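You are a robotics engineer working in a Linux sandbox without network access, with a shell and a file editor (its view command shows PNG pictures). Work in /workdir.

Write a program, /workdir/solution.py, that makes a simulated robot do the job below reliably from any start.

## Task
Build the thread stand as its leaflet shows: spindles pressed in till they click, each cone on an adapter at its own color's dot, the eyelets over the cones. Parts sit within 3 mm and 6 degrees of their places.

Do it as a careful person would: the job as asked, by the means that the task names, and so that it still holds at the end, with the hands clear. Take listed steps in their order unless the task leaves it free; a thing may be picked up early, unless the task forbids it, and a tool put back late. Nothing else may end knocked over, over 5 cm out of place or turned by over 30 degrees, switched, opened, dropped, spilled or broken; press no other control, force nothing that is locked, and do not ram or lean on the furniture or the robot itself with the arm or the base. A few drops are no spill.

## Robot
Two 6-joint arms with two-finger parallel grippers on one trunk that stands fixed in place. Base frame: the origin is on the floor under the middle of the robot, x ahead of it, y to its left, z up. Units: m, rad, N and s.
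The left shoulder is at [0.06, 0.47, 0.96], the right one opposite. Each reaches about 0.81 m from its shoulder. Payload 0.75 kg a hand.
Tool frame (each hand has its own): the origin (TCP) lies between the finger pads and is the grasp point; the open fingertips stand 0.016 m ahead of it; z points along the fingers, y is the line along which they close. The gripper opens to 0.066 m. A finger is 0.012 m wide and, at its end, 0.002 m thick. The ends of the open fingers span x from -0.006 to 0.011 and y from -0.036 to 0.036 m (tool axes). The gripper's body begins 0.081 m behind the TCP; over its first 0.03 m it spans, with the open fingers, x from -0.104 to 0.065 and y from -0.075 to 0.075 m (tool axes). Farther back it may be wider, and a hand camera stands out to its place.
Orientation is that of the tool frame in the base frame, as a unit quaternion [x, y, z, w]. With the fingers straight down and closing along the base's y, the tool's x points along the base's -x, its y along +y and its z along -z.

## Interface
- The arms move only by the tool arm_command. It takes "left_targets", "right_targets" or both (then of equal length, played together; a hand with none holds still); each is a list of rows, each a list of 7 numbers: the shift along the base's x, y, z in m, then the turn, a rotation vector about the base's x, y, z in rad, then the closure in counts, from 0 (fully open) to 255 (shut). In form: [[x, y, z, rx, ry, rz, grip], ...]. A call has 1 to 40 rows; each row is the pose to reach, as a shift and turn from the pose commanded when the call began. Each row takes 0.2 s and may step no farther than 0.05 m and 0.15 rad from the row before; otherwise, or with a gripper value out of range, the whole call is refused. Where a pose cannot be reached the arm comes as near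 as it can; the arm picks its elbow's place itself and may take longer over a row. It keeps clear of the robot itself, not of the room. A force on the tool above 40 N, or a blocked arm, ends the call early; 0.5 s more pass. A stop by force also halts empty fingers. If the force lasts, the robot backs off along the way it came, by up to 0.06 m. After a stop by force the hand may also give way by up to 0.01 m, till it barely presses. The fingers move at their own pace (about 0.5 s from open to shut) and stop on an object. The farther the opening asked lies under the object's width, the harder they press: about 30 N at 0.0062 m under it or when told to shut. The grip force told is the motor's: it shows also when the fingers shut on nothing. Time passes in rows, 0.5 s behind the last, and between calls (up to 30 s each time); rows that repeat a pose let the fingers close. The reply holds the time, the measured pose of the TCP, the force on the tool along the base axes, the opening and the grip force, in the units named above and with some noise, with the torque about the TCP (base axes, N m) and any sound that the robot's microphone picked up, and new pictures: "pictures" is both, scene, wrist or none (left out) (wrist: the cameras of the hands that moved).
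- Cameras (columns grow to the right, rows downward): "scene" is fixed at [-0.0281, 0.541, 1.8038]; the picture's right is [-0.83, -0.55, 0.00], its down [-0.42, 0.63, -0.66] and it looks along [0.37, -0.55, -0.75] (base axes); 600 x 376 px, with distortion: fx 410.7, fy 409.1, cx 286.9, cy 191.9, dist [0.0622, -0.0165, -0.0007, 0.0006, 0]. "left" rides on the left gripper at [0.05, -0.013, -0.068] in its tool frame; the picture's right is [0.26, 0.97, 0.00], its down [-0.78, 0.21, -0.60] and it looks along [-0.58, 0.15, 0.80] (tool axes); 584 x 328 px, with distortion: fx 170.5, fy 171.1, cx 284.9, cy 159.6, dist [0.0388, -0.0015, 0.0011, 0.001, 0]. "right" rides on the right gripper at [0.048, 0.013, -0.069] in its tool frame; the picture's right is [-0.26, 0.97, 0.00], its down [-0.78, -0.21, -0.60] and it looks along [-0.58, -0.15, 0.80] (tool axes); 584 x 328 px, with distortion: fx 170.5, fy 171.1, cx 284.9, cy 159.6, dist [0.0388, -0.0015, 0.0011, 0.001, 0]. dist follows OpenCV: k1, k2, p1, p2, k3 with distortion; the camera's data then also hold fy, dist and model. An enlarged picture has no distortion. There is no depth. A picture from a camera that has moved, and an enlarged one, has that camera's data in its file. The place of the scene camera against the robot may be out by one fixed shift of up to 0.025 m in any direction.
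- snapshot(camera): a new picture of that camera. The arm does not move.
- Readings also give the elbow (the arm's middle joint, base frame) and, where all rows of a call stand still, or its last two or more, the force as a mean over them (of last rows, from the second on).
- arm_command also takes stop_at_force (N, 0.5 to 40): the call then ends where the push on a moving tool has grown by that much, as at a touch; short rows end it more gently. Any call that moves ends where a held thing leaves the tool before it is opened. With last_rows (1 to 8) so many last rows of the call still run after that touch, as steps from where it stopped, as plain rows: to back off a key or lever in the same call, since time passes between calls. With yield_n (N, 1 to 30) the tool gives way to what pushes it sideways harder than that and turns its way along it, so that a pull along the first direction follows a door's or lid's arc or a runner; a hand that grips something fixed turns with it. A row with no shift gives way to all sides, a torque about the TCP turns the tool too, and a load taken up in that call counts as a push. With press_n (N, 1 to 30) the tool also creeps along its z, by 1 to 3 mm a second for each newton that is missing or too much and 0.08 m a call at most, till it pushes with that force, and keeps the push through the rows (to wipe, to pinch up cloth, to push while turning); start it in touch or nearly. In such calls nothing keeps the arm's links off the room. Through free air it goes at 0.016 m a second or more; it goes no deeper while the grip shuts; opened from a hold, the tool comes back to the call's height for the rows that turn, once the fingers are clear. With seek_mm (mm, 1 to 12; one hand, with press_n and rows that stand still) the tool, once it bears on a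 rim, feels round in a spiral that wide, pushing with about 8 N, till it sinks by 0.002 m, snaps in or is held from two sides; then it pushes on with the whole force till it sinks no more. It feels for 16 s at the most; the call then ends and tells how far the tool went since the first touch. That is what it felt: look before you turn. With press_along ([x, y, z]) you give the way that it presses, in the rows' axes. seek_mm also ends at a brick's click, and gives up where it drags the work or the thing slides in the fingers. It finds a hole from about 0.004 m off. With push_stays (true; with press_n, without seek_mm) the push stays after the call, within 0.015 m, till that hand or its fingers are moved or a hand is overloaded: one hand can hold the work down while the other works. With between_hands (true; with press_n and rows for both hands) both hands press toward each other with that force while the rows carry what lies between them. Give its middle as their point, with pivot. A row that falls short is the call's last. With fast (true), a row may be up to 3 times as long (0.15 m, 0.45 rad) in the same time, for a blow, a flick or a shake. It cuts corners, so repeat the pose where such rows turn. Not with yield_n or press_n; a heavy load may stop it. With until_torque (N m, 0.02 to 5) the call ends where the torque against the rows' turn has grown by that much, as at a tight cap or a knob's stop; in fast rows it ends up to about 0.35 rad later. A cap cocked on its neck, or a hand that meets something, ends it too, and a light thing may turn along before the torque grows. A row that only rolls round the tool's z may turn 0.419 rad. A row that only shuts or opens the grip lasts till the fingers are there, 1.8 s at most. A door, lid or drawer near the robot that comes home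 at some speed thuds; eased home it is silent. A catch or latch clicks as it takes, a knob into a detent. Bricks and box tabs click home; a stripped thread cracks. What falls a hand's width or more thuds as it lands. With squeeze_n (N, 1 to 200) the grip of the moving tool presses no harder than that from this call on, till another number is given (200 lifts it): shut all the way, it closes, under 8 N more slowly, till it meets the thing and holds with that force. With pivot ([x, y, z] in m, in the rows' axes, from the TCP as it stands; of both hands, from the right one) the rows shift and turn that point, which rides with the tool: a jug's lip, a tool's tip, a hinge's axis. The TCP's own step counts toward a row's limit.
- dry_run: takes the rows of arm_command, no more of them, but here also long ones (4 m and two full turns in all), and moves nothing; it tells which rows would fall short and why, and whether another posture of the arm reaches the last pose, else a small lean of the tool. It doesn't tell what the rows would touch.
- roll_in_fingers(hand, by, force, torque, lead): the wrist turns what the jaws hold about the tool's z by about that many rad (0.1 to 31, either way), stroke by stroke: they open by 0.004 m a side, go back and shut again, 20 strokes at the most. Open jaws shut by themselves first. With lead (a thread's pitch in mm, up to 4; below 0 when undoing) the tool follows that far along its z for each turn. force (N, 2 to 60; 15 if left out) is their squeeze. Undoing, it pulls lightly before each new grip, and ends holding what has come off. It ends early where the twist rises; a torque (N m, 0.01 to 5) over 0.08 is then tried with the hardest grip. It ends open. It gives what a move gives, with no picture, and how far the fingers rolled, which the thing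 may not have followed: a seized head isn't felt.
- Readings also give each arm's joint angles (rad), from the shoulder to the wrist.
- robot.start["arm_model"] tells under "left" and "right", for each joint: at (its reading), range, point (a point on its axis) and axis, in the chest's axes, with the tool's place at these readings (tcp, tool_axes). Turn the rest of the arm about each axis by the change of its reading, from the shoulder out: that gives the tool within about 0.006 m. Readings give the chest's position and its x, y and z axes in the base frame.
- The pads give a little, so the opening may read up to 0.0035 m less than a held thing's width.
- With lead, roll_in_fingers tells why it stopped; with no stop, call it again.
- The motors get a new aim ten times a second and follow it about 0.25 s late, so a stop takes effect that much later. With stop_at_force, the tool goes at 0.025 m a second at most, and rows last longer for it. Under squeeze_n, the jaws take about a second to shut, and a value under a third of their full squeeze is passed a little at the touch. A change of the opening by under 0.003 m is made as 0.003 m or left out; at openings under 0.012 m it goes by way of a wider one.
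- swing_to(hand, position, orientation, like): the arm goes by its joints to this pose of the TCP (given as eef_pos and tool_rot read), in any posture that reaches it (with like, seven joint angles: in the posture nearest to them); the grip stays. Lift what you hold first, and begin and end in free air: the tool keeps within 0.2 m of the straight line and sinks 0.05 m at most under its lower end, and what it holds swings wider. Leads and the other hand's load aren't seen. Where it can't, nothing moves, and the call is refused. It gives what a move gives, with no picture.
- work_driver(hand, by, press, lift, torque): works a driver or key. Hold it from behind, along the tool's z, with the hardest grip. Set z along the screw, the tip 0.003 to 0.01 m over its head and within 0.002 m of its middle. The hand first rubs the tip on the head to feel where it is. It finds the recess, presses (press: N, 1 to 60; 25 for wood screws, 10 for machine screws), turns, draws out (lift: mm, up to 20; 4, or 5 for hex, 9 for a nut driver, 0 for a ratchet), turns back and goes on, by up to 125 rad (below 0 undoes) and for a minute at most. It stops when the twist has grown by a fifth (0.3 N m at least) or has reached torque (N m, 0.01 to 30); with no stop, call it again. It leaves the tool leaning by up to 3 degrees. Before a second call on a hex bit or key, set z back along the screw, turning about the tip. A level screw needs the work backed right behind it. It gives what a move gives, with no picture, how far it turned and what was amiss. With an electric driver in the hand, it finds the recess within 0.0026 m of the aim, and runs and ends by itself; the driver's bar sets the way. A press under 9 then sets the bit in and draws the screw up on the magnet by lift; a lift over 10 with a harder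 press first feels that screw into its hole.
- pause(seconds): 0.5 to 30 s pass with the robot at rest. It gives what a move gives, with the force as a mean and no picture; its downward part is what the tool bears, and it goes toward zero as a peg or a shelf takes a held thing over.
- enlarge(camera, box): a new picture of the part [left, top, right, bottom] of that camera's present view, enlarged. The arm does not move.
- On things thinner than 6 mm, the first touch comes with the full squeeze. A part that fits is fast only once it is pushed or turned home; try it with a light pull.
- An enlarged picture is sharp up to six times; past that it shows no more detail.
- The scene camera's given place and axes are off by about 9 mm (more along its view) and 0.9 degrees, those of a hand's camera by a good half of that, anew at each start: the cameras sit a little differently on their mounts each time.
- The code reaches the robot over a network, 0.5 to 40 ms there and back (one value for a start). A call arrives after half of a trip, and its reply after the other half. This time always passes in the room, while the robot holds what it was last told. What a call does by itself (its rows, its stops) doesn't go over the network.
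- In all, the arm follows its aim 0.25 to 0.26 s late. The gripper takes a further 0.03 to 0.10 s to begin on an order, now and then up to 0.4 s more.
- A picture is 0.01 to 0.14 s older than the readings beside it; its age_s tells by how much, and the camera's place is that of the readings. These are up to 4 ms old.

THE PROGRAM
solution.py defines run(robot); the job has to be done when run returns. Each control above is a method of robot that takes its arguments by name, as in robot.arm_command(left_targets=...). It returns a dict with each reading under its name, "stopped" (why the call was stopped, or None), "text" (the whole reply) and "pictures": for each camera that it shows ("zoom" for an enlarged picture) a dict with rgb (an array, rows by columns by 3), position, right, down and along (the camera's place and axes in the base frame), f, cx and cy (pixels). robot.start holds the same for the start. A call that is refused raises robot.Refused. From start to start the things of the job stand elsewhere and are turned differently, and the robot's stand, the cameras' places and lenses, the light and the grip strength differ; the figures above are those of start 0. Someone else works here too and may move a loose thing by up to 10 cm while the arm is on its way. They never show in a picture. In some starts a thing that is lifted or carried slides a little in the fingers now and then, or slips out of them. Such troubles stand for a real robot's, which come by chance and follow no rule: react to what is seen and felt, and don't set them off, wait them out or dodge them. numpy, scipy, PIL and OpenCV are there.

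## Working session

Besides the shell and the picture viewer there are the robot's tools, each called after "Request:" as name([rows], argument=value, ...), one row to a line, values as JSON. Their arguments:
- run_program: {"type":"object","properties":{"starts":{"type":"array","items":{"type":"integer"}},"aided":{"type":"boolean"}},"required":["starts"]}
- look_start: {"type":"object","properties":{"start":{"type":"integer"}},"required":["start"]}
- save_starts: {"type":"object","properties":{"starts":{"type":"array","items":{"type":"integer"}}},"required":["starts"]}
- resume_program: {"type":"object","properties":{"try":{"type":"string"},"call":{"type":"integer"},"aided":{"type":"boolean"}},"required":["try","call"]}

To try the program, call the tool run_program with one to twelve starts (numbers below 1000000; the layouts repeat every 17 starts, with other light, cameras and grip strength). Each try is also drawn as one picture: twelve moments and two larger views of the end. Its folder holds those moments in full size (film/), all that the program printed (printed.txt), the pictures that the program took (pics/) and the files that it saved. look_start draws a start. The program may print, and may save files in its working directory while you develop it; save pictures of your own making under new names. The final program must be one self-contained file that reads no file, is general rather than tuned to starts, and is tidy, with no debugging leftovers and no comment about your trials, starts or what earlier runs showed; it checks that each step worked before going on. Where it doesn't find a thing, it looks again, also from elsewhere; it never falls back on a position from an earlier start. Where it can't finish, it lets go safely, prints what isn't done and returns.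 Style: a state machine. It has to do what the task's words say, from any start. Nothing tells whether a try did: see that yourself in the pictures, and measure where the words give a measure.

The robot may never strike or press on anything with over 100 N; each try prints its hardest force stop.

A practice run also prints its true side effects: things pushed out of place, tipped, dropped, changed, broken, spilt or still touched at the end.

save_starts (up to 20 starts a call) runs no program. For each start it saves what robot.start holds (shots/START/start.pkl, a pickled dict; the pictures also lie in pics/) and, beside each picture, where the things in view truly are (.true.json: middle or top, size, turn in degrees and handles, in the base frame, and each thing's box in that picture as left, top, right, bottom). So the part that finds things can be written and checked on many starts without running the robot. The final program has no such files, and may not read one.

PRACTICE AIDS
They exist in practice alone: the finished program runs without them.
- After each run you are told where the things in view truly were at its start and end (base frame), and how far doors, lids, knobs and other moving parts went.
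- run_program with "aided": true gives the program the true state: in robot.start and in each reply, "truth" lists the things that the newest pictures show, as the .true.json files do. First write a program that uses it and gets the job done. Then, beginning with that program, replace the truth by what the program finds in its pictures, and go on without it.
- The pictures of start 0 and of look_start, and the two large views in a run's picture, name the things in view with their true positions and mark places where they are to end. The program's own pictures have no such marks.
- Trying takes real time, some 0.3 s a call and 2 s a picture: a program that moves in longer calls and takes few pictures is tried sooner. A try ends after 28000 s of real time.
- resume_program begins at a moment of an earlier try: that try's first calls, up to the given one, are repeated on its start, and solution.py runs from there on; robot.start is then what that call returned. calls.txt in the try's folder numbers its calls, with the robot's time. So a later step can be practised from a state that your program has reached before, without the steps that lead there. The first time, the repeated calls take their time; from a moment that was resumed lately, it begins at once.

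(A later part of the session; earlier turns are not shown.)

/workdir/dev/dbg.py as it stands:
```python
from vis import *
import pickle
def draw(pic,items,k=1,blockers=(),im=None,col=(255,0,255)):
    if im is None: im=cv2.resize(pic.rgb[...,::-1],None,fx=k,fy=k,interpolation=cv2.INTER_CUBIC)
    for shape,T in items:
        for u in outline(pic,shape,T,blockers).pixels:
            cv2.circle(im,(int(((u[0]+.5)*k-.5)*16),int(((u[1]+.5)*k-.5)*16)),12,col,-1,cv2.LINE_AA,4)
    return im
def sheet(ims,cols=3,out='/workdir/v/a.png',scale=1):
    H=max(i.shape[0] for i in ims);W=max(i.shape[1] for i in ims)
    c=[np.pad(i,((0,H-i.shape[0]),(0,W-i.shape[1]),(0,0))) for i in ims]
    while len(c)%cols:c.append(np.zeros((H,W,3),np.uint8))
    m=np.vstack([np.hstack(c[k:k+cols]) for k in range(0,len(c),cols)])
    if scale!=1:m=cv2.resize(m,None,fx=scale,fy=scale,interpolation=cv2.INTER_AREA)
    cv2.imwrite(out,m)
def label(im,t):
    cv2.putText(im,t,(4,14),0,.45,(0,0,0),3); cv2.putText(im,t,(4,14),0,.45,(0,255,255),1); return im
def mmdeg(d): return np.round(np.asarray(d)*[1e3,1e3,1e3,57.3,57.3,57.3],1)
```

```bash
cd /workdir/dev && cat bench.py harness.py
```

```text
from arm import *
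from kinds import *
from itertools import permutations

# ---------------------------------------------------------------- keeping track of the table

SURE = 0.55
# The table's far left corner is for the chest of drawers: it is neither searched nor entered.
CORNER = Shape(grain=40.0).box(300, 500, 0, 250), shift(0.79, 0.63, TABLE)
SUPPORTS = {"base": PLATE_TOP, "rack": RACK_TOP}
HANDLED = (SPINDLE, ADAPTER, CONE, MAST, BAR)
RACKED = {"mast": [RACK_SLOT], "spindle": RACK_HOLES}


class Bench:
    """The robot's arms and cameras, and all that they have found on the table."""

    def __init__(self, robot):
        self.belief, self.things = Belief(), []
        self.arms = [Arm(self.belief, robot, side) for side in ("left", "right")]
        self.overview = Camera(self.belief, robot, "scene")
        self.front, self.back, self.wall = 0.2, 0.9, -0.8

    def other(self, arm):
        return self.arms[arm is self.arms[0]]

    def all(self, name):
        return [thing for thing in self.things if thing.kind.name == name and thing.present]

    def one(self, name):
        return next(iter(self.all(name)), None)

    def loose(self, name):
        return [thing for thing in self.all(name) if not thing.parent]

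    def mislaid(self):
        """The kinds of the things that are no longer where they were."""
        return [kind for kind in KINDS.values() if any(thing.kind is kind and thing.misses for thing in self.things)]

    def obstacles(self, *but):
        """The solids to keep clear of, those that may have gone included."""
        return [thing.solid for thing in self.things if thing not in but] + [CORNER]

    def solids(self, *but):
        return [thing.solid for thing in self.things if thing.present and thing not in but] + [CORNER]

    def blockers(self, camera, *but):
        """What may hide things from a camera; of its own arm, only the fingers are in front of it."""
        parts = [arm.body()[:1 if arm is camera.arm else None] for arm in self.arms]
        return self.solids(*but) + sum(parts, [])

    def calibrate_hand(self, arm):
        """Learn where the hand's camera sits from how it sees the open fingers."""
        tips = Thing(self.belief, Kind("fingers", fingers(arm.width), "black", least_cover=0.2), np.eye(4),
                     spread(0, 0), arm)
        ends = tips.corners[tips.kind.shape.vertices[:, 2] > 0]
        near = np.r_[ends, ends - arm.pose[:3, 2] * 0.025]
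        return all([arm.camera.measure(arm.camera.take(points), tips, []) for points in (None, near)])

    def panorama(self):
        """One sharp picture of the whole table from the fixed camera."""
        camera = self.overview
        whole = camera.shoot()
        self.find_table(camera.develop(whole))
        ends = np.linspace(self.wall, 0.42, 7)
        tiles = [camera.shoot(box_corners((self.front, a, TABLE), (self.front + 0.33, b, TABLE + 0.05)))
                 for a, b in zip(ends, ends[1:])]
        region = box_corners((self.front - 0.03, self.wall, TABLE), (self.back, 0.42, TABLE + 0.25))
        return camera.develop(mosaic(whole, tiles, region))

    def find_table(self, picture):
        """Where the table's front edge and the wall at its right end are."""
        picture.pose = self.overview.pose
        mask = cv2.morphologyEx((picture.likeness("table") > 0.5).astype(np.uint8), cv2.MORPH_OPEN, np.ones((3, 3)))
        x, y, _ = picture.on_level(np.c_[columns, rows], TABLE).T
        near = (x > 0.15) & (x < 1.0) & (y > -0.95) & (y < 0.4)
        if near.sum() > 200:
            self.front, self.back = np.percentile(x[near], (0.7, 99))
            self.wall = np.percentile(y[near & (x < 0.65)], 0.5)

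    def in_view(self, camera, picture, thing):
        """The share of a thing that the picture should show, unless it is too small there to tell."""
        shape, T = thing.solid
        if shape.ball[1] * picture.f[0] < 12 * np.linalg.norm(thing.middle - picture.eye):
            return 0.0
        return len(core_in_view(picture, shape, T, self.blockers(camera, thing))) / len(shape.core)

    def measure(self, camera, picture, thing):
        found = camera.measure(picture, thing, self.blockers(camera, thing))
        if found:
            thing.quality, thing.misses = max(thing.quality, found.share * found.cover), 0
        return found

    def track(self, camera, picture, thing, doubts):
        """Measure a thing; while that fails, allow for more and more that it has shifted."""
        found = self.measure(camera, picture, thing)
        for doubt in doubts:
            if not found:
                thing.loosen(doubt)
                found = self.measure(camera, picture, thing)
        return found

    def review(self, camera, picture, things):
        """Measure those that the picture should show, and count a miss for a loose one that is plainly not there."""
        shown = {thing: self.in_view(camera, picture, thing) for thing in things}
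        due = sorted((thing for thing in things if shown[thing] > 0.35), key=lambda t: -t.quality * t.kind.shape.ball[1])
        before, outcomes = self.belief.saved(), []
        # The first one measured sets the view for the others; where many of them then fail, another goes first.
        for first in range(3):
            self.belief.restore(before)
            failed = [thing for thing in due[first:] + due[:first] if not self.measure(camera, picture, thing)]
            outcomes.append((sum(thing.quality for thing in failed), first, failed, self.belief.saved()))
            if len(due) < first + 3 or sum(thing.quality > SURE for thing in failed) < 2:
                break
        _, _, failed, after = min(outcomes)
        self.belief.restore(after)
        picture.pose = camera.pose
        for thing in failed:
            if shown[thing] > 0.7 and not thing.parent:
                self.miss(thing)

    def miss(self, thing):
        thing.quality, thing.misses = 0.0, thing.misses + 1
        if thing.misses > 3 and thing.kind.name != "base":
            self.things.remove(thing)

    def study(self, camera, picture):
        self.review(camera, picture, self.things)
        self.look_for(camera, picture, KINDS.values())

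    def look_for(self, camera, picture, kinds):
        """Look in a picture for those things of these kinds that are not known surely."""
        for kind in kinds:
            if kind.name in RACKED:
                self.look_in_rack(camera, picture, kind)
            if sum(thing.quality > SURE or bool(thing.parent) for thing in self.all(kind.name)) < kind.count:
                self.look_on_table(camera, picture, kind)

    def enter(self, camera, picture, kind, seen, level):
        """Add a thing that has just been sighted; where that makes one too many, the least sure one gives way."""
        thing = Thing(self.belief, kind, kind.settled(seen, level), kind.doubt(seen, 0.04))
        found = camera.measure(picture, thing, self.blockers(camera), seen)
        if found:
            thing.quality = found.share * found.cover
            self.things.append(thing)
            alike = [other for other in self.things if other.kind is kind]
            if len(alike) > kind.count:
                self.replace(min((other for other in alike if not other.parent), key=lambda t: t.quality), thing)

    def replace(self, old, new):
        self.things.remove(old)
        for thing in self.things:
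            if thing.parent is old:
                thing.parent = new

    def look_in_rack(self, camera, picture, kind):
        for rack in self.all("rack"):
            doubt = spread((2 * MM, 4 * MM, 0), (0.7 * DEG, 0.7 * DEG, 2 * DEG), rack.pose[:3, :3])
            for T in (rack.pose @ twin @ shift(*place) for twin in rack.kind.twins for place in RACKED[kind.name]):
                blockers = self.blockers(camera)
                if self.has_room(picture, kind, T, blockers, rack):
                    found = fit(picture, kind.shape, kind.paint, T, doubt, blockers, 1)
                    if kind.matches(found) and self.has_room(picture, kind, found.pose, blockers, rack):
                        self.enter(camera, picture, kind, found.pose, T[2, 3])

    def look_on_table(self, camera, picture, kind):
        """Explain the patches of a kind's colour that no known thing accounts for, the largest first."""
        known, spent = self.accounted_for(camera, picture, kind), ~picture.over(self.front, self.back, self.wall)
        for _ in range(2 * kind.count + 2):
            blob = self.largest_blob(picture, kind, ~(known | spent))
            if blob is None:
                return
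            found, level = self.explain(camera, picture, kind, blob, known)
            if found:
                self.enter(camera, picture, kind, found.pose, level)
                known |= grown(picture.silhouette(kind.shape, found.pose), 2)
            else:
                spent |= blob

    def dot_colours(self, camera, picture):
        """The colours of the base's dots in the order of its holes, or None unless the picture leaves no doubt."""
        base = self.one("base")
        dots = apply(base.pose, DOTS)
        pixels = picture.project(dots)
        shown = picture.inside(pixels, 3) & ~hidden_by(self.blockers(camera, base), picture.eye, dots)
        likeness = np.array([sample(picture.likeness(colour), pixels) for colour in COLOURS]) * shown
        order = max(permutations(range(4)), key=lambda order: likeness[order, range(4)].sum())
        return [COLOURS[k] for k in order] if (likeness[order, range(4)] > 0.15).sum() >= 3 else None

    def accounted_for(self, camera, picture, kind):
        """The pixels of known things, but for those on a flat top that look more like a thing of this kind."""
        known = np.zeros((picture.height, picture.width), bool)
        for thing in (thing for thing in self.things if thing.present):
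            own = picture.silhouette(*thing.solid)
            if thing.kind.name in SUPPORTS and kind.shape in HANDLED:
                own &= picture.likeness(kind.paint) < np.maximum(picture.likeness(thing.kind.paint), 0.5)
            known |= grown(own, int(thing.kind.roughness * picture.f[0] / np.linalg.norm(thing.middle - picture.eye)))
        for solid in self.blockers(camera, *self.things):
            known |= picture.silhouette(*solid)
        return grown(known, 2)

    def largest_blob(self, picture, kind, free):
        """The largest patch of the kind's colour that could be a good part of such a thing."""
        seeds = ((picture.likeness(kind.paint) > 0.5) & free).astype(np.uint8)
        _, labels, stats, middles = cv2.connectedComponentsWithStats(seeds)
        for k in 1 + np.argsort(-stats[1:, cv2.CC_STAT_AREA])[:12]:
            x, y, _ = picture.on_level(middles[k], TABLE + kind.shape.ball[0][2])[0]
            whole = picture.silhouette(kind.shape, shift(x, y) @ kind.rests[0]).sum()
            if stats[k, cv2.CC_STAT_AREA] > max(0.12 * whole, 25):
                return labels == k
        return None

    def levels(self, picture, kind, blob):
        """The heights of the tops on which a patch of the picture may lie."""
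        middle, levels = np.argwhere(blob).mean(0)[::-1], [TABLE]
        for name, top in SUPPORTS.items():
            for support in self.all(name) if kind.shape in HANDLED else []:
                point = picture.on_level(middle, TABLE + top + 0.012) - EZ * 0.014
                levels += [TABLE + top] if support.kind.shape.distance(apply(inv(support.pose), point)) < 0.01 else []
        return levels

    def explain(self, camera, picture, kind, blob, known):
        """The best fit of a resting thing of this kind to a patch of its colour, if any will do, and its level."""
        blockers, fits = self.blockers(camera), [(0, 0, None, TABLE)]
        for level in self.levels(picture, kind, blob):
            for T in self.guesses(picture, kind, blob, known, level):
                if not self.has_room(picture, kind, T, blockers) or spill(picture, kind, T) > kind.most_spill + 0.25:
                    continue
                doubt = kind.doubt(T, 0.002 + 0.06 * kind.shape.ball[1] + 2 * kind.roughness) + camera.level_doubt(T[:3, 3])
                found = fit(picture, kind.shape, kind.paint, T, doubt, blockers, 2)
                beside = spill(picture, kind, found.pose) / kind.most_spill
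                if kind.matches(found) and beside < 1 and self.has_room(picture, kind, found.pose, blockers):
                    usual = np.allclose(T[2], kind.rests[0][2])
                    fits.append((merit(found) * (1 - 0.4 * beside) * (4 + usual), len(fits), found, level))
        return max(fits)[2:]

    def guesses(self, picture, kind, blob, known, level):
        """The few resting poses in which the thing accounts for most of its colour."""
        likeness, beyond = picture.likeness(kind.paint), ~picture.over(self.front, self.back, self.wall)
        hope = likeness * np.where(beyond, 1 - 0.7 * likeness.mean(where=beyond) if beyond.any() else 1, 1)
        hope = cv2.GaussianBlur(np.where(known, 0.4, hope).astype(np.float32), (0, 0), 1.5)
        hope[[0, -1]] = hope[:, [0, -1]] = 0.3
        tilts = kind.tilts + kind.leanings
        poses = np.array([T for tilt in tilts for T in placings(picture, kind, tilt, level, blob, hope)])
        masks = (picture.silhouette(kind.shape, T) for T in poses)
        gains = [(hope[mask] - 0.4).sum() * (blob[mask].sum() > 0.08 * mask.sum()) for mask in masks]
        gains = gains * (poses[:, 0, 3] > self.front)
        places = np.c_[poses[:, :2, 3] / kind.shape.ball[1], 2 * poses[:, :3, 2], poses[:, :2, 1] * (not kind.round)]
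        chosen = distinct(np.arange(len(poses)), places, gains, 0.5, min(3 * len(tilts), 8))
        guesses = [poses[k] for k in chosen if gains[k] > max(0.6 * gains.max(), 0)]
        if kind.symmetry == 1 and kind.most_yaw == np.pi:
            middles = [apply(T, kind.shape.core.mean(0)) for T in guesses]
            guesses += [flat(2 * x, 2 * y, 0, np.pi) @ T for T, (x, y, _) in zip(guesses, middles)]
        return guesses

    def has_room(self, picture, kind, T, blockers, *but):
        """Whether most of such a thing would be in plain view, and not inside another one."""
        core = apply(T, kind.shape.core)
        return (len(core_in_view(picture, kind.shape, T, blockers)) > 0.5 * len(core)
                and all((shape.distance(apply(inv(S), core)) < -0.5 * MM).mean() < 0.2 for shape, S in self.solids(*but)))


def placings(picture, kind, tilt, level, blob, hope):
    """Poses at rest with that tilt which put the thing onto the blob, and as much of it as can be onto hopeful pixels."""
    rng, rest = np.random.default_rng(0), shift(z=level - TABLE) @ kind.resting(tilt)
    turns, radius = bool(tilt % 180) or not kind.round, kind.shape.ball[1]
    core, n = apply(rest, kind.shape.core[::2]), 4000 if turns else 400
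    rays, yaws = picture.rays(rng.choice(np.argwhere(blob)[:, ::-1], n)), rng.uniform(-1, 1, n) * kind.most_yaw * turns
    pinned = np.einsum("nij,nj->ni", turn(0, 1, yaws), rng.choice(core, n))
    offsets = picture.eye + rays * ((pinned[:, 2] - picture.eye[2]) / rays[:, 2])[:, None] - pinned
    tries = np.c_[offsets[:, :2], yaws]
    for stray in (0.12, 0.05, 0):
        points = core @ turn(0, 1, -tries[:, 2]) + tries[:, None] * (1, 1, 0)
        places = np.c_[tries[:, :2] / radius, np.cos(tries[:, 2]), np.sin(tries[:, 2])]
        best = distinct(tries, places, sample(hope, picture.project(points)).mean(1), 0.2, 16)
        jitter = rng.normal(size=(40, 1, 3)) * (radius, radius, turns) * stray
        tries = np.r_[best, (best + jitter).reshape(-1, 3)]
    return [flat(x, y, 0, yaw) @ rest for x, y, yaw in best]


def spill(picture, kind, T):
    """How much of the thing's own colour lies round it; a true sighting stands out from its surroundings."""
    own = picture.silhouette(kind.shape, T)
    ring = grown(own, 6) & ~grown(own, 2)
    return picture.likeness(kind.paint)[ring].sum() / max(ring.sum(), 1)
"""dev only: logging, state pickles, overlays"""
import os; os.environ['OMP_NUM_THREADS']=os.environ['OPENBLAS_NUM_THREADS']='1'
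import resource,sys,time,pickle,glob,re,traceback
import job,shapes,kinds,belief,arm as armmod,bench as benchmod,plan
from job import *
from dbg import draw,label,mmdeg,sheet
cv2.setNumThreads(1)
np.set_printoptions(precision=2,suppress=True,linewidth=200)
SH={k:v for k,v in vars(shapes).items() if isinstance(v,Shape)}
LOG=None
def log(*a):
    if LOG: print(*a,file=LOG,flush=True)
class Rec:
    def __init__(s,r,n=0): s.r=r; s.start=r.start; s.n=n; s.truth=[]; s.Refused=getattr(r,'Refused',Exception); s.last=None; s.moves=[]
    def __getattr__(s,name):
        f=getattr(s.r,name)
        def call(**k):
            s.n+=1; r=f(**k); s.last=r
            if r.get('truth'): s.truth=r['truth']
            if name=='arm_command':
                side='left' if 'left_targets' in k else 'right'; rows=k[side+'_targets']
                s.moves.append((s.n,side,np.array(rows),r[side+'_joint angles'],r[side+'_eef_pos'],r[side+'_tool_rot'],r['stopped'],'press_n' in k,r['t'])); pickle.dump((s.moves,{a:b for a,b in s.start.items() if a!='pictures'}),open('moves.pkl','wb'))
                ex={a:b for a,b in k.items() if a not in('left_targets','right_targets','pictures')}
                snd=[l for l in r['text'].split('\n') if not re.match(r'((t|left_\w+( \w+)?|right_\w+( \w+)?|chest \w+|truth|stops so far):|\w+ joints allow|stopped in row)',l) and l.strip()]
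                log(f"#{s.n} {side[0]} {len(rows)} rows g{rows[-1][6]} {ex or ''} F{np.array(r[side+'_force'])} w{r[side+'_grip_width']*1e3:.1f} {r['stopped'] or ''} {' | '.join(snd)[:500]}")
            return r
        return call
class Pk(pickle.Pickler):
    def persistent_id(s,o):
        if isinstance(o,Rec): return 'robot'
        if o is CORNER[0]: return 'corner:'
        if isinstance(o,Shape): return 'shape:'+next((k for k,v in SH.items() if v is o),'THIMBLE')
        if isinstance(o,Kind): return 'kind:'+o.name
class Un(pickle.Unpickler):
    def persistent_load(s,p):
        if p=='robot': return s.robot
        a,b=p.split(':'); return CORNER[0] if a=='corner' else SH[b] if a=='shape' else KINDS.get(b)
def load(fn,robot=None):
    u=Un(open(fn,'rb')); u.robot=robot; return u.load()
def save(b,fn): Pk(open(fn,'wb')).dump(b)
def desc(g):
    pt=apply(g.pose,(PAD_MIDDLE,0,.006))
    return f"h{pt[2]*1e3:.0f} w{g.width*1e3:.0f}/{g.opening*1e3:.0f} l{np.sign(-g.pose[2,0]+1e-9)*angle(g.pose[:3,2],-EZ)/DEG:.0f} c{g.cost:.1f}"
REC=None; PIC={}
def flush():
    if PIC.get('im') is not None: cv2.imwrite(f"ov/{PIC['n']:03d}.jpg",label(PIC['im'],f"{PIC['n']} "+' '.join(PIC['txt'])),[1,88])
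    PIC.clear()
def install():
    M0=Camera.measure; G0=Arm.glide; T0=Arm.travel
    def measure(s,picture,thing,blockers,seen=None):
        T=inv(s.pose)@thing.pose; f=M0(s,picture,thing,blockers,seen)
        if PIC.get('p') is not picture: flush(); PIC.update(p=picture,n=REC.n,im=None,txt=[])
        d=gap(inv(s.pose)@thing.pose,T); picture.pose=s.pose
        PIC['im']=draw(picture,[thing.solid],blockers=blockers,im=PIC['im'],col=(255,0,255) if f else (0,0,255)); PIC['txt'].append(thing.kind.name[:4]+(f'{f.share:.2f}' if f else 'X'))
        log(f"   #{REC.n} {s.name} {'new ' if seen is not None else ''}{thing.kind.name} "+(f"sh{f.share:.2f} cov{f.cover:.2f} sup{f.support:.0f} d{mmdeg(d)}" if f else 'FAILED'))
        return f
    def glide(s,T,*a,**k):
        r=G0(s,T,*a,**k); log(f'      glide miss {mmdeg(gap(s.pose,T))}'); return r
    def travel(s,way):
        r=T0(s,way); log(f'      travel {len(way)-1} legs miss {mmdeg(gap(s.pose,tool_at(s.side,way[-1])))} q{s.joints} off{s.offset/DEG} st{s.stickiness}'); return r
    S0=Builder.sight; P0=Arm.push; H0=Builder.take_hold
    def sight(s,camera):
        r=S0(s,camera); log(f'      sight {camera.name} h{s.height/MM:.1f} miss{s.mouth_miss/MM} tilt{mmdeg(gap(s.part.pose,s.target@s.twist))[3:]} sd{s.height_doubt/MM:.2f}'); return r
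    def push(s,q,point,force):
        z=s.pose[2,3]; r=P0(s,q,point,force); log(f'      push {-force[2]} sank {(z-s.pose[2,3])/MM:.1f} click {s.clicked}'); return r
    def take_hold(s,arm,g):
        log(f'      GRIP {arm.side} {desc(g)} at {s.part.middle} tilt {angle(s.part.pose[:3,2],EZ)/DEG:.0f}'); return H0(s,arm,g)
    Builder.sight=sight; Arm.push=push; Builder.take_hold=take_hold
    job.print=lambda *a:(print(f'#{REC.n}',*a),log('!!',*a))
    Camera.measure=measure; Arm.glide=glide; Arm.travel=travel
def run(robot,resume=None,until=lambda b:False,tweak=None):
    global LOG,REC
    LOG=open('log.txt','w'); os.makedirs('ov',exist_ok=True); os.makedirs('st',exist_ok=True); install()
    REC=Rec(robot,resume[1] if resume else 0); t0=time.time()
    b=load(sorted(glob.glob(f'/workdir/runs/{resume[0]}/st/{resume[1]:04d}_*'))[0],REC) if resume else Builder(REC)
    if tweak: tweak(b)
    try:
        while b.state is not State.END and not until(b):
            k=sum(1 for s in b.steps if s.part)
            log(f"== call {REC.n} {b.state.name} {b.step.name if b.step else ''} done {k} wall {time.time()-t0:.0f} cpu {time.process_time():.0f}")
            save(b,f'st/{REC.n:04d}_{b.state.name}.pkl'); b.advance()
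    except Exception: traceback.print_exc(file=sys.stdout)
    flush(); save(b,f'st/{REC.n:04d}_zend.pkl'); pickle.dump(REC.truth,open('truth.pkl','wb'))
    print(f'done {sum(1 for s in b.steps if s.part)} calls {REC.n} wall {time.time()-t0:.0f} cpu {time.process_time():.0f} rss {resource.getrusage(0).ru_maxrss//1024}')
```

```bash
cd /workdir/dev && cat plan.py
```

```text
from bench import *

# ---------------------------------------------------------------- planning grips and ways

DOWN = np.diag([-1.0, 1.0, -1.0])
PAD_MIDDLE = 0.003
STAND_OFF = 0.055
HOVER = 0.015
LIFT = 0.04
PASS_COST, RELAY_COST = 3.0, 8.0
# The least room, and ample room, for the fingers, the rest of the hand, the forearm and a load.
AT_WORK = np.array([(1.2, 7), (5, 20), (10, 25), (1, 5)]) * MM
ON_THE_WAY = np.array([(2, 25), (4, 30), (8, 30), (2, 25)]) * MM

# Where each shape may be gripped: the point and the width (mm), the jaws' turn (degrees), and how bad a place it is.
HOLDS = {SPINDLE: [((0, 0, z), 11, 0 * EZ, cost) for z, cost in ((17, 0.2), (25, 0), (33, 0.15), (42, 0.5), (52, 0.9))]
         + [((-16, 0, 2), 4, 90 * EX, 1)],
         ADAPTER: [((0, 0, 16), 22.5, 0 * EZ, 0), ((0, 0, 7), 24, 0 * EZ, 1), ((0, 0, 21), 21.5, 0 * EZ, 0.6)],
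         CONE: [((0, 0, 57), 34.5, 0 * EZ, 0), ((0, 0, 25), 40, 0 * EZ, 1)],
         MAST: [((0, 0, z), width, spin * EZ, cost) for width, spin in ((24, 0), (8, 90))
                for z, cost in ((50, 0.3), (80, 0), (100, 0), (122, 0.1))]
         + [((x, 0, 80), 24, 0 * EZ, 2.5) for x in (-4.5, 4.5)],
         BAR: [(point, width, (spin + half) * EZ, cost) for half in (0, 180) for point, width, spin, cost in
               (((0, 0, 14), 32, 0, 0), ((0, 0, 10), 20, 90, 0.2), ((0, 66, 3), 10, 90, 4), ((0, -66, 3), 10, 90, 4))]}
Grip = namedtuple("Grip", "pose width opening cost")
Option = namedtuple("Option", "cost choice")
NO_OPTION = Option(np.inf, None)


def between(a, A, b, B, enough):
    """The room between two placed shapes, if it is less than enough."""
    T, room = inv(A) @ B, enough
    for shape, points in ((a, apply(T, b.cloud)), (b, apply(inv(T), a.vertices))):
        near = ((points > shape.bounds[0] - enough) & (points < shape.bounds[1] + enough)).all(1)
        if near.any():
            room = min(room, shape.distance(points[near]).min())
    return room


def hand(side, T, width):
    return [(fingers(round(width, 3)), T), (PALM[side], T)]


class Space:
    """The free room among some solids, over the table and short of the wall."""

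    def __init__(self, solids, floor=-np.inf, wall=-np.inf):
        self.solids, self.floor, self.wall = solids, floor, wall
        self.middles = np.array([apply(T, shape.ball[0]) for shape, T in solids])
        self.radii = np.array([shape.ball[1] for shape, _ in solids])

    def room(self, shape, T, enough):
        _, y, z = apply(T, shape.vertices).min(0)
        room = min(enough, z - self.floor, y - self.wall)
        apart = np.linalg.norm(self.middles - apply(T, shape.ball[0]), axis=1) - self.radii - shape.ball[1]
        for k in np.argsort(apart):
            if room > max(apart[k], 0):
                room = between(shape, T, *self.solids[k], room)
        return room

    def crowding(self, parts, margins=AT_WORK):
        """0 where all of an arm's parts have ample room, 1 or more where one has too little."""
        worst = 0.0
        for (shape, T), (least, ample) in zip(parts, margins):
            if worst < 1:
                worst = max(worst, (ample - self.room(shape, T, ample)) / (ample - least))
        return worst

    def cost(self, stages):
        """The cost of the most crowded of several stages of a move."""
        worst = 0.0
        for parts in stages:
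            worst = max(worst, self.crowding(parts))
            if worst >= 1:
                return np.inf
        return 4 * worst ** 2


def space_for(bench, arm, *but):
    return Space(bench.obstacles(arm.load, *but) + bench.other(arm).body(), TABLE, bench.wall)


def nearest_arm(bench, T):
    return min(bench.arms, key=lambda arm: np.linalg.norm(SHOULDER[arm.side] - T[:3, 3]))


def limb(side, q, width):
    """Fingers, hand and forearm at a posture."""
    points, _, tool = chain(side, q)
    return hand(side, tool, width) + [(LINK, along(points[3] - points[2], points[2]))]


def laden(arm, q):
    """Fingers, hand, forearm and load, if any, at a posture."""
    parts = limb(arm.side, q, arm.width)
    return parts + [(arm.load.kind.shape, parts[0][1] @ arm.load.local)] if arm.load else parts


def backing(side, T, width, distances=(0, 0.025, STAND_OFF)):
    """The stages of a hand that comes up to, or backs off from, the pose T."""
    return (limb(side, joints_for(side, T @ shift(z=-d)), width) for d in distances)


def ease(side, tools, lift=0.0):
    """The strain of working at these tool poses, backing off from them, and rising from them."""
    stages = [joints_for(side, T) for T in (tools, tools @ shift(z=-STAND_OFF), shift(z=lift) @ tools)]
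    smooth = np.ptp(stages, axis=0).max(-1) < 1.2
    return np.where(smooth, np.mean([strain(q) for q in stages], axis=0), np.inf)


def brink(bench, T):
    """How likely a part carried there is to go over the table's front edge if it drops: 0 to 1."""
    return np.clip(1 - (T[..., 0, 3] - bench.front) / (0.05 + 0.5 * np.abs(T[..., 2, 3] - TABLE)), 0, 1)


def from_above(tools):
    """Which tool poses suit work on the table: pointing down, the jaws about level, and no part too low."""
    clear = [(tools[..., 2, :3] @ shape.vertices.T).min(-1) + tools[..., 2, 3] > TABLE + least + 0.3 * MM
             for (shape, _), (least, _) in zip(hand("right", tools, 0.03), AT_WORK)]
    return (tools[..., 2, 2] < -0.55) & (np.abs(tools[..., 2, 1]) < 0.15) & clear[0] & clear[1]


def cheapest(estimates, settle, limit=300, best=NO_OPTION):
    """The best option that settle(*index) gives, trying the indices in the order of their low estimates."""
    for k in np.argsort(estimates, axis=None, kind="stable")[:limit]:
        if not estimates.flat[k] < best.cost - 0.15:
            break
        extra, choice = settle(*np.unravel_index(k, estimates.shape))
        if estimates.flat[k] + extra < best.cost:
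            best = Option(estimates.flat[k] + extra, choice)
    return best


@lru_cache(maxsize=None)
def grips_on(shape, camera):
    """The tool poses in a shape's frame, leaning either way, in which the open hand has room round it."""
    grips, itself = [], Space([(shape, np.eye(4))])
    for point, width, spin, cost in HOLDS[shape]:
        for lean in np.arange(-165, 180, 15) * DEG:
            R = rot(spin * DEG) @ rot(-EY * lean) @ DOWN
            for depth, play, extra in ((4, 7, 0), (9, 7, 0.4), (9, 4, 1.2), (12, 5, 2.0)):
                T = pose(R, np.array(point) * MM) @ shift(-PAD_MIDDLE, 0, -depth * MM)
                opening = (width + 2 * play) * MM
                crowding = itself.crowding(hand("right", T, opening), AT_WORK * (1, 0.55))
                if crowding < 1:
                    unseen = 2.5 * blur(camera, shape, T, width * MM) / MM
                    grips.append(Grip(T, width * MM, opening, cost + extra + 2 * crowding ** 2 + unseen))
    return grips


def blur(camera, shape, T, width):
    """How unsure the hand's camera leaves the sideways place of the foot of a shape that is gripped at T."""
    camera.view.pose = T @ camera.told_mount
    line = outline(camera.view, shape, np.eye(4), [(fingers(width), T)])
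    J = leverage(camera.view, line, np.zeros(3))
    doubt = np.linalg.inv(J.T @ (J * line.weights[:, None]) + np.linalg.inv(spread(2 * MM, 4 * DEG)))
    return np.sqrt(doubt[0, 0] + doubt[1, 1])


class Plan:
    """How one part gets to its seat: in the grip it is picked with, by way of the other hand, or of the table."""

    # What handing over from each grip costs beyond the best case; it is much the same for any seat.
    pass_costs = {}

    def __init__(self, bench, part, seat, lead):
        self.bench, self.part, self.lead, kind = bench, part, lead, part.kind
        self.fitter, self.space = nearest_arm(bench, seat), Space(bench.obstacles(part), TABLE, bench.wall)
        self.seats, self.grips = seat @ kind.twins, grips_on(kind.shape, self.fitter.camera)
        self.poses = kind.twins @ np.array([grip.pose for grip in self.grips])[:, None]
        self.costs = np.array([grip.cost for grip in self.grips])
        self.seat_estimates = self.seat_ease(seat @ self.poses).min(1)
        self.least = (self.seat_estimates + self.costs).min()
        self.seat_cost = lru_cache(None)(lambda k: self.seating(self.grips[k]).cost)
        self.rests = kind.rests
        self.relay_costs = np.min([np.where(from_above(rest @ self.poses).any(1), self.least + RELAY_COST + 2 * n, np.inf)
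                                   for n, rest in enumerate(self.rests)], axis=0)

    def seat_ease(self, tools):
        return ease(self.fitter.side, tools, self.lead + HOVER) + 1.5 * (1 + tools[..., 2, 2])

    def seating(self, grip):
        """The best way round to seat the part in this grip: its pose on the seat."""
        side, tools = self.fitter.side, self.seats @ grip.pose

        def settle(k):
            lifted = [limb(side, joints_for(side, shift(z=z) @ tools[k]), grip.width)
                      for z in (self.lead / 2, self.lead + HOVER)]
            return self.space.cost([*backing(side, tools[k], grip.opening), *lifted]), self.seats[k]
        return cheapest(self.seat_ease(tools), settle)

    def picking(self, best, aside=False):
        """The part, an arm and a grip to pick it up with, for its seat or to be laid aside, if that beats the best."""
        tools, arms = self.part.pose @ self.poses, self.bench.arms
        onward = np.array([self.relay_costs if aside else self.onward_estimates(arm) for arm in arms])
        estimates = np.array([ease(arm.side, tools, LIFT) for arm in arms]) + (self.costs + onward)[..., None]

        def settle(a, k, j):
            arm, grip = arms[a], self.grips[k]._replace(pose=self.poses[k, j])
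            lifted = limb(arm.side, joints_for(arm.side, shift(z=LIFT) @ tools[k, j]), grip.width)
            cost = self.space.cost([*backing(arm.side, tools[k, j], grip.opening), lifted])
            if np.isfinite(cost) and not aside:
                cost += self.onward_cost(arm, k) - onward[a, k]
            return cost, (self.part, arm, grip)
        return cheapest(estimates, settle, 6000, best)

    def onward_estimates(self, arm):
        """Low estimates of what is still to do once the arm holds the part, for each grip."""
        return np.minimum(self.seat_estimates if arm is self.fitter else PASS_COST + self.least, self.relay_costs)

    def onward_cost(self, arm, k):
        if arm is self.fitter:
            return min(self.seat_cost(k), self.relay_costs[k])
        key = self.part.kind, k
        if key not in self.pass_costs:
            self.pass_costs[key] = max(self.taking(arm, self.grips[k], self.hands_cost).cost - self.least, 0)
        return min(PASS_COST + self.least + self.pass_costs[key], self.relay_costs[k])

    def hands_cost(self, giver, held, grip):
        """How much the two hands crowd each other while one comes up and the other leaves."""
        cost, pairs = 0.0, ((giver, held, self.bench.other(giver), grip), (self.bench.other(giver), grip, giver, held))
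        for holder, hold, mover, move in pairs:
            if np.isfinite(cost):
                space = Space(hand(holder.side, hold.pose, hold.width))
                cost += space.cost(hand(mover.side, move.pose @ shift(z=-d), move.opening) for d in (0, 0.03))
        return Option(cost, grip)

    def taking(self, giver, held, judge):
        """The best grip for the fitting hand to take the part over with, if that beats laying it down."""
        apart = np.linalg.norm(self.poses[..., :3, 3] - held.pose[:3, 3], axis=-1)
        facing = self.poses[..., :3, 2] @ held.pose[:3, 2]
        estimates = (self.costs + self.seat_estimates)[:, None] + np.maximum(facing + 0.3, 0)
        estimates = np.where((facing < 0.35) & (apart > 0.016), estimates, np.inf)

        def settle(k, j):
            cost, choice = judge(giver, held, self.grips[k]._replace(pose=self.poses[k, j]))
            return cost + (self.seat_cost(k) - self.seat_estimates[k] if np.isfinite(cost) else 0), choice
        return cheapest(estimates, settle, 300, Option(self.least + RELAY_COST - PASS_COST, None))

    def passing(self, giver, held):
        """The part's pose where the hands meet, and the other hand's grip."""
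        rng, taker = np.random.default_rng(0), self.bench.other(giver)
        meetings = np.tile(np.eye(4), (16000, 1, 1))
        meetings[:, :3, :3] = Rotation.random(len(meetings), rng).as_matrix()
        low = np.array([max(self.bench.front + 0.03, 0.38), -0.14, TABLE + 0.11])
        meetings[:, :3, 3] = low + rng.random((len(meetings), 3)) * (0.12, 0.28, 0.2)
        meetings = meetings @ inv(shift(*self.part.kind.shape.ball[0]))
        giving = ease(giver.side, meetings @ held.pose) + 6 * (meetings[:, 2, 3] - low[2]) + 1.5 * brink(self.bench, meetings)
        best = np.argsort(giving)[:3000]
        meetings, giving = meetings[best], giving[best]

        def judge(giver, held, grip):
            cost = self.hands_cost(giver, held, grip).cost
            if not np.isfinite(cost):
                return NO_OPTION

            def settle(k):
                stages = [*backing(giver.side, meetings[k] @ held.pose, held.opening, (0, STAND_OFF)),
                          *backing(taker.side, meetings[k] @ grip.pose, grip.opening, (0, STAND_OFF))]
                worst = max(self.space.crowding(parts, ON_THE_WAY * 1.5) for parts in stages)
                return 4 * worst ** 2 if worst < 1 else np.inf, (meetings[k], grip)
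            meeting = cheapest(giving + ease(taker.side, meetings @ grip.pose), settle, 40)
            return Option(cost + meeting.cost - giving[0], meeting.choice)
        return self.taking(giver, held, judge)

    def laying(self, arm):
        """A pose in which the arm can lay the part on the table, clear of everything and easy to pick up again."""
        rng, bench, kind, best = np.random.default_rng(0), self.bench, self.part.kind, NO_OPTION
        spots = rng.uniform((bench.front + 0.05, bench.wall + 0.12, 0, -np.pi), (bench.front + 0.3, 0.42, 0, np.pi), (5000, 4))
        spots, beside = np.array([flat(*spot) for spot in spots]), Space(self.space.solids)

        def settle(k):
            room = beside.room(kind.shape, places[k], 0.05)
            if room < 0.015 or apply(places[k], kind.shape.vertices)[:, 0].min() < bench.front + 0.03:
                return NO_OPTION
            picker, grip, _ = regrips[later[:, k].argmin()]
            return 60 * (0.05 - room) + self.space.cost([*backing(arm.side, tools[k], arm.grip.opening),
                                                         *backing(picker.side, spots[k] @ grip.pose, grip.opening)]), places[k]
        for rest in self.rests:
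            twins, regrips = kind.twins[from_above(rest @ kind.twins @ arm.grip.pose)], self.regrips(rest)
            if len(twins) and regrips:
                places = spots @ rest @ rng.choice(twins, len(spots))
                tools = places @ arm.grip.pose
                later = np.array([ease(picker.side, spots @ grip.pose, LIFT) + cost for picker, grip, cost in regrips])
                best = cheapest(ease(arm.side, tools, LIFT) + later.min(0), settle, 2000, best)
        return best

    def regrips(self, rest):
        """For either arm, the few best grips on the part as it rests so: the arm, the grip and the cost from there on."""
        tools, regrips = rest @ self.poses, []
        handy = from_above(tools)
        for arm in self.bench.arms:
            estimates = np.where(handy.any(1), self.costs + self.onward_estimates(arm), np.inf)
            for k in np.argsort(estimates)[:min(16, np.isfinite(estimates).sum())]:
                cost = self.costs[k] + self.onward_cost(arm, k) if arm is self.fitter else estimates[k] + 2
                regrips.append((arm, self.grips[k]._replace(pose=tools[k, handy[k].argmax()]), cost))
        return regrips


def tucked(waist):
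    return np.array([waist, -0.62, 1.75, 0.0, 1.85, 0.0])


def lookout(space, arm, point):
    """An easy posture from which the hand's camera looks down on a point, past the open fingers."""
    facing = np.arctan2(*(point - SHOULDER[arm.side])[1::-1])
    eye, gaze = arm.camera.local[:3, 3], unit((-0.3, 0, 1))
    views = [(pose(rot(EZ * facing * share) @ rot(-EY * lean * DEG) @ DOWN, point) @ shift(*-(eye + gaze * distance)),
              (lean / 40) ** 2 + 8 * abs(distance - 0.33))
             for share in (0.3, 0.65, 1) for lean in range(-30, 50, 10) for distance in (0.27, 0.33, 0.39)]
    postures = joints_for(arm.side, np.array([T for T, _ in views]))

    def settle(k):
        crowding = space.crowding(limb(arm.side, postures[k], arm.width), ON_THE_WAY * 2)
        return 4 * crowding ** 2 if crowding < 1 else np.inf, postures[k]
    return cheapest(strain(postures) + [cost for _, cost in views], settle).choice


def route(bench, arm, goal):
    """The postures to pass through on the best way to the goal, or None where every way is blocked."""
    def exits(q):
        T = tool_at(arm.side, q)
        near = [joints_for(arm.side, shift(z=up) @ T @ shift(z=-back))
                for back, up in ((0, 0.05), (0.05, 0), (0, 0.11), (0.05, 0.09))]
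        near = [[q]] + [[q, p] for p in near if np.isfinite(strain(p)) and np.abs(p - q).max() < 1]
        return near + [way + [tucked(q[0])] for way in near]

    @lru_cache(maxsize=None)
    def leg_cost(a, b):
        count, total = int(sweep(a, b) / 0.02) + 1, 0.0
        for q in np.linspace(a, b, count + 1)[1:]:
            parts = laden(arm, q)
            crowding = space.crowding(parts, ON_THE_WAY)
            if crowding > tightest:
                return np.inf
            total += (crowding ** 2 + (0.2 * brink(bench, parts[-1][1]) if arm.load else 0)) * sweep(a, b) / count
        return total

    def settle(k):
        cost = 0.0
        for a, b in zip(ways[k], ways[k][1:]):
            cost += 60 * leg_cost(tuple(a), tuple(b)) if np.isfinite(cost) else 0
        return cost, ways[k]

    space = space_for(bench, arm)
    tightest = max(1.0, *(space.crowding(laden(arm, q), ON_THE_WAY) + 0.02 for q in (arm.posture, goal)))
    ways = [out + back[::-1] for out in exits(arm.posture) for back in exits(goal)]
    lengths = np.array([sum(sweep(a, b) + 0.03 for a, b in zip(way, way[1:])) for way in ways])
    return cheapest(lengths, settle).choice


def sweep(a, b):
    """Roughly how far the hand travels between two postures."""
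    return np.linalg.norm(np.subtract(a, b) * (0.5, 0.5, 0.4, 0.22, 0.22, 0.12))
```

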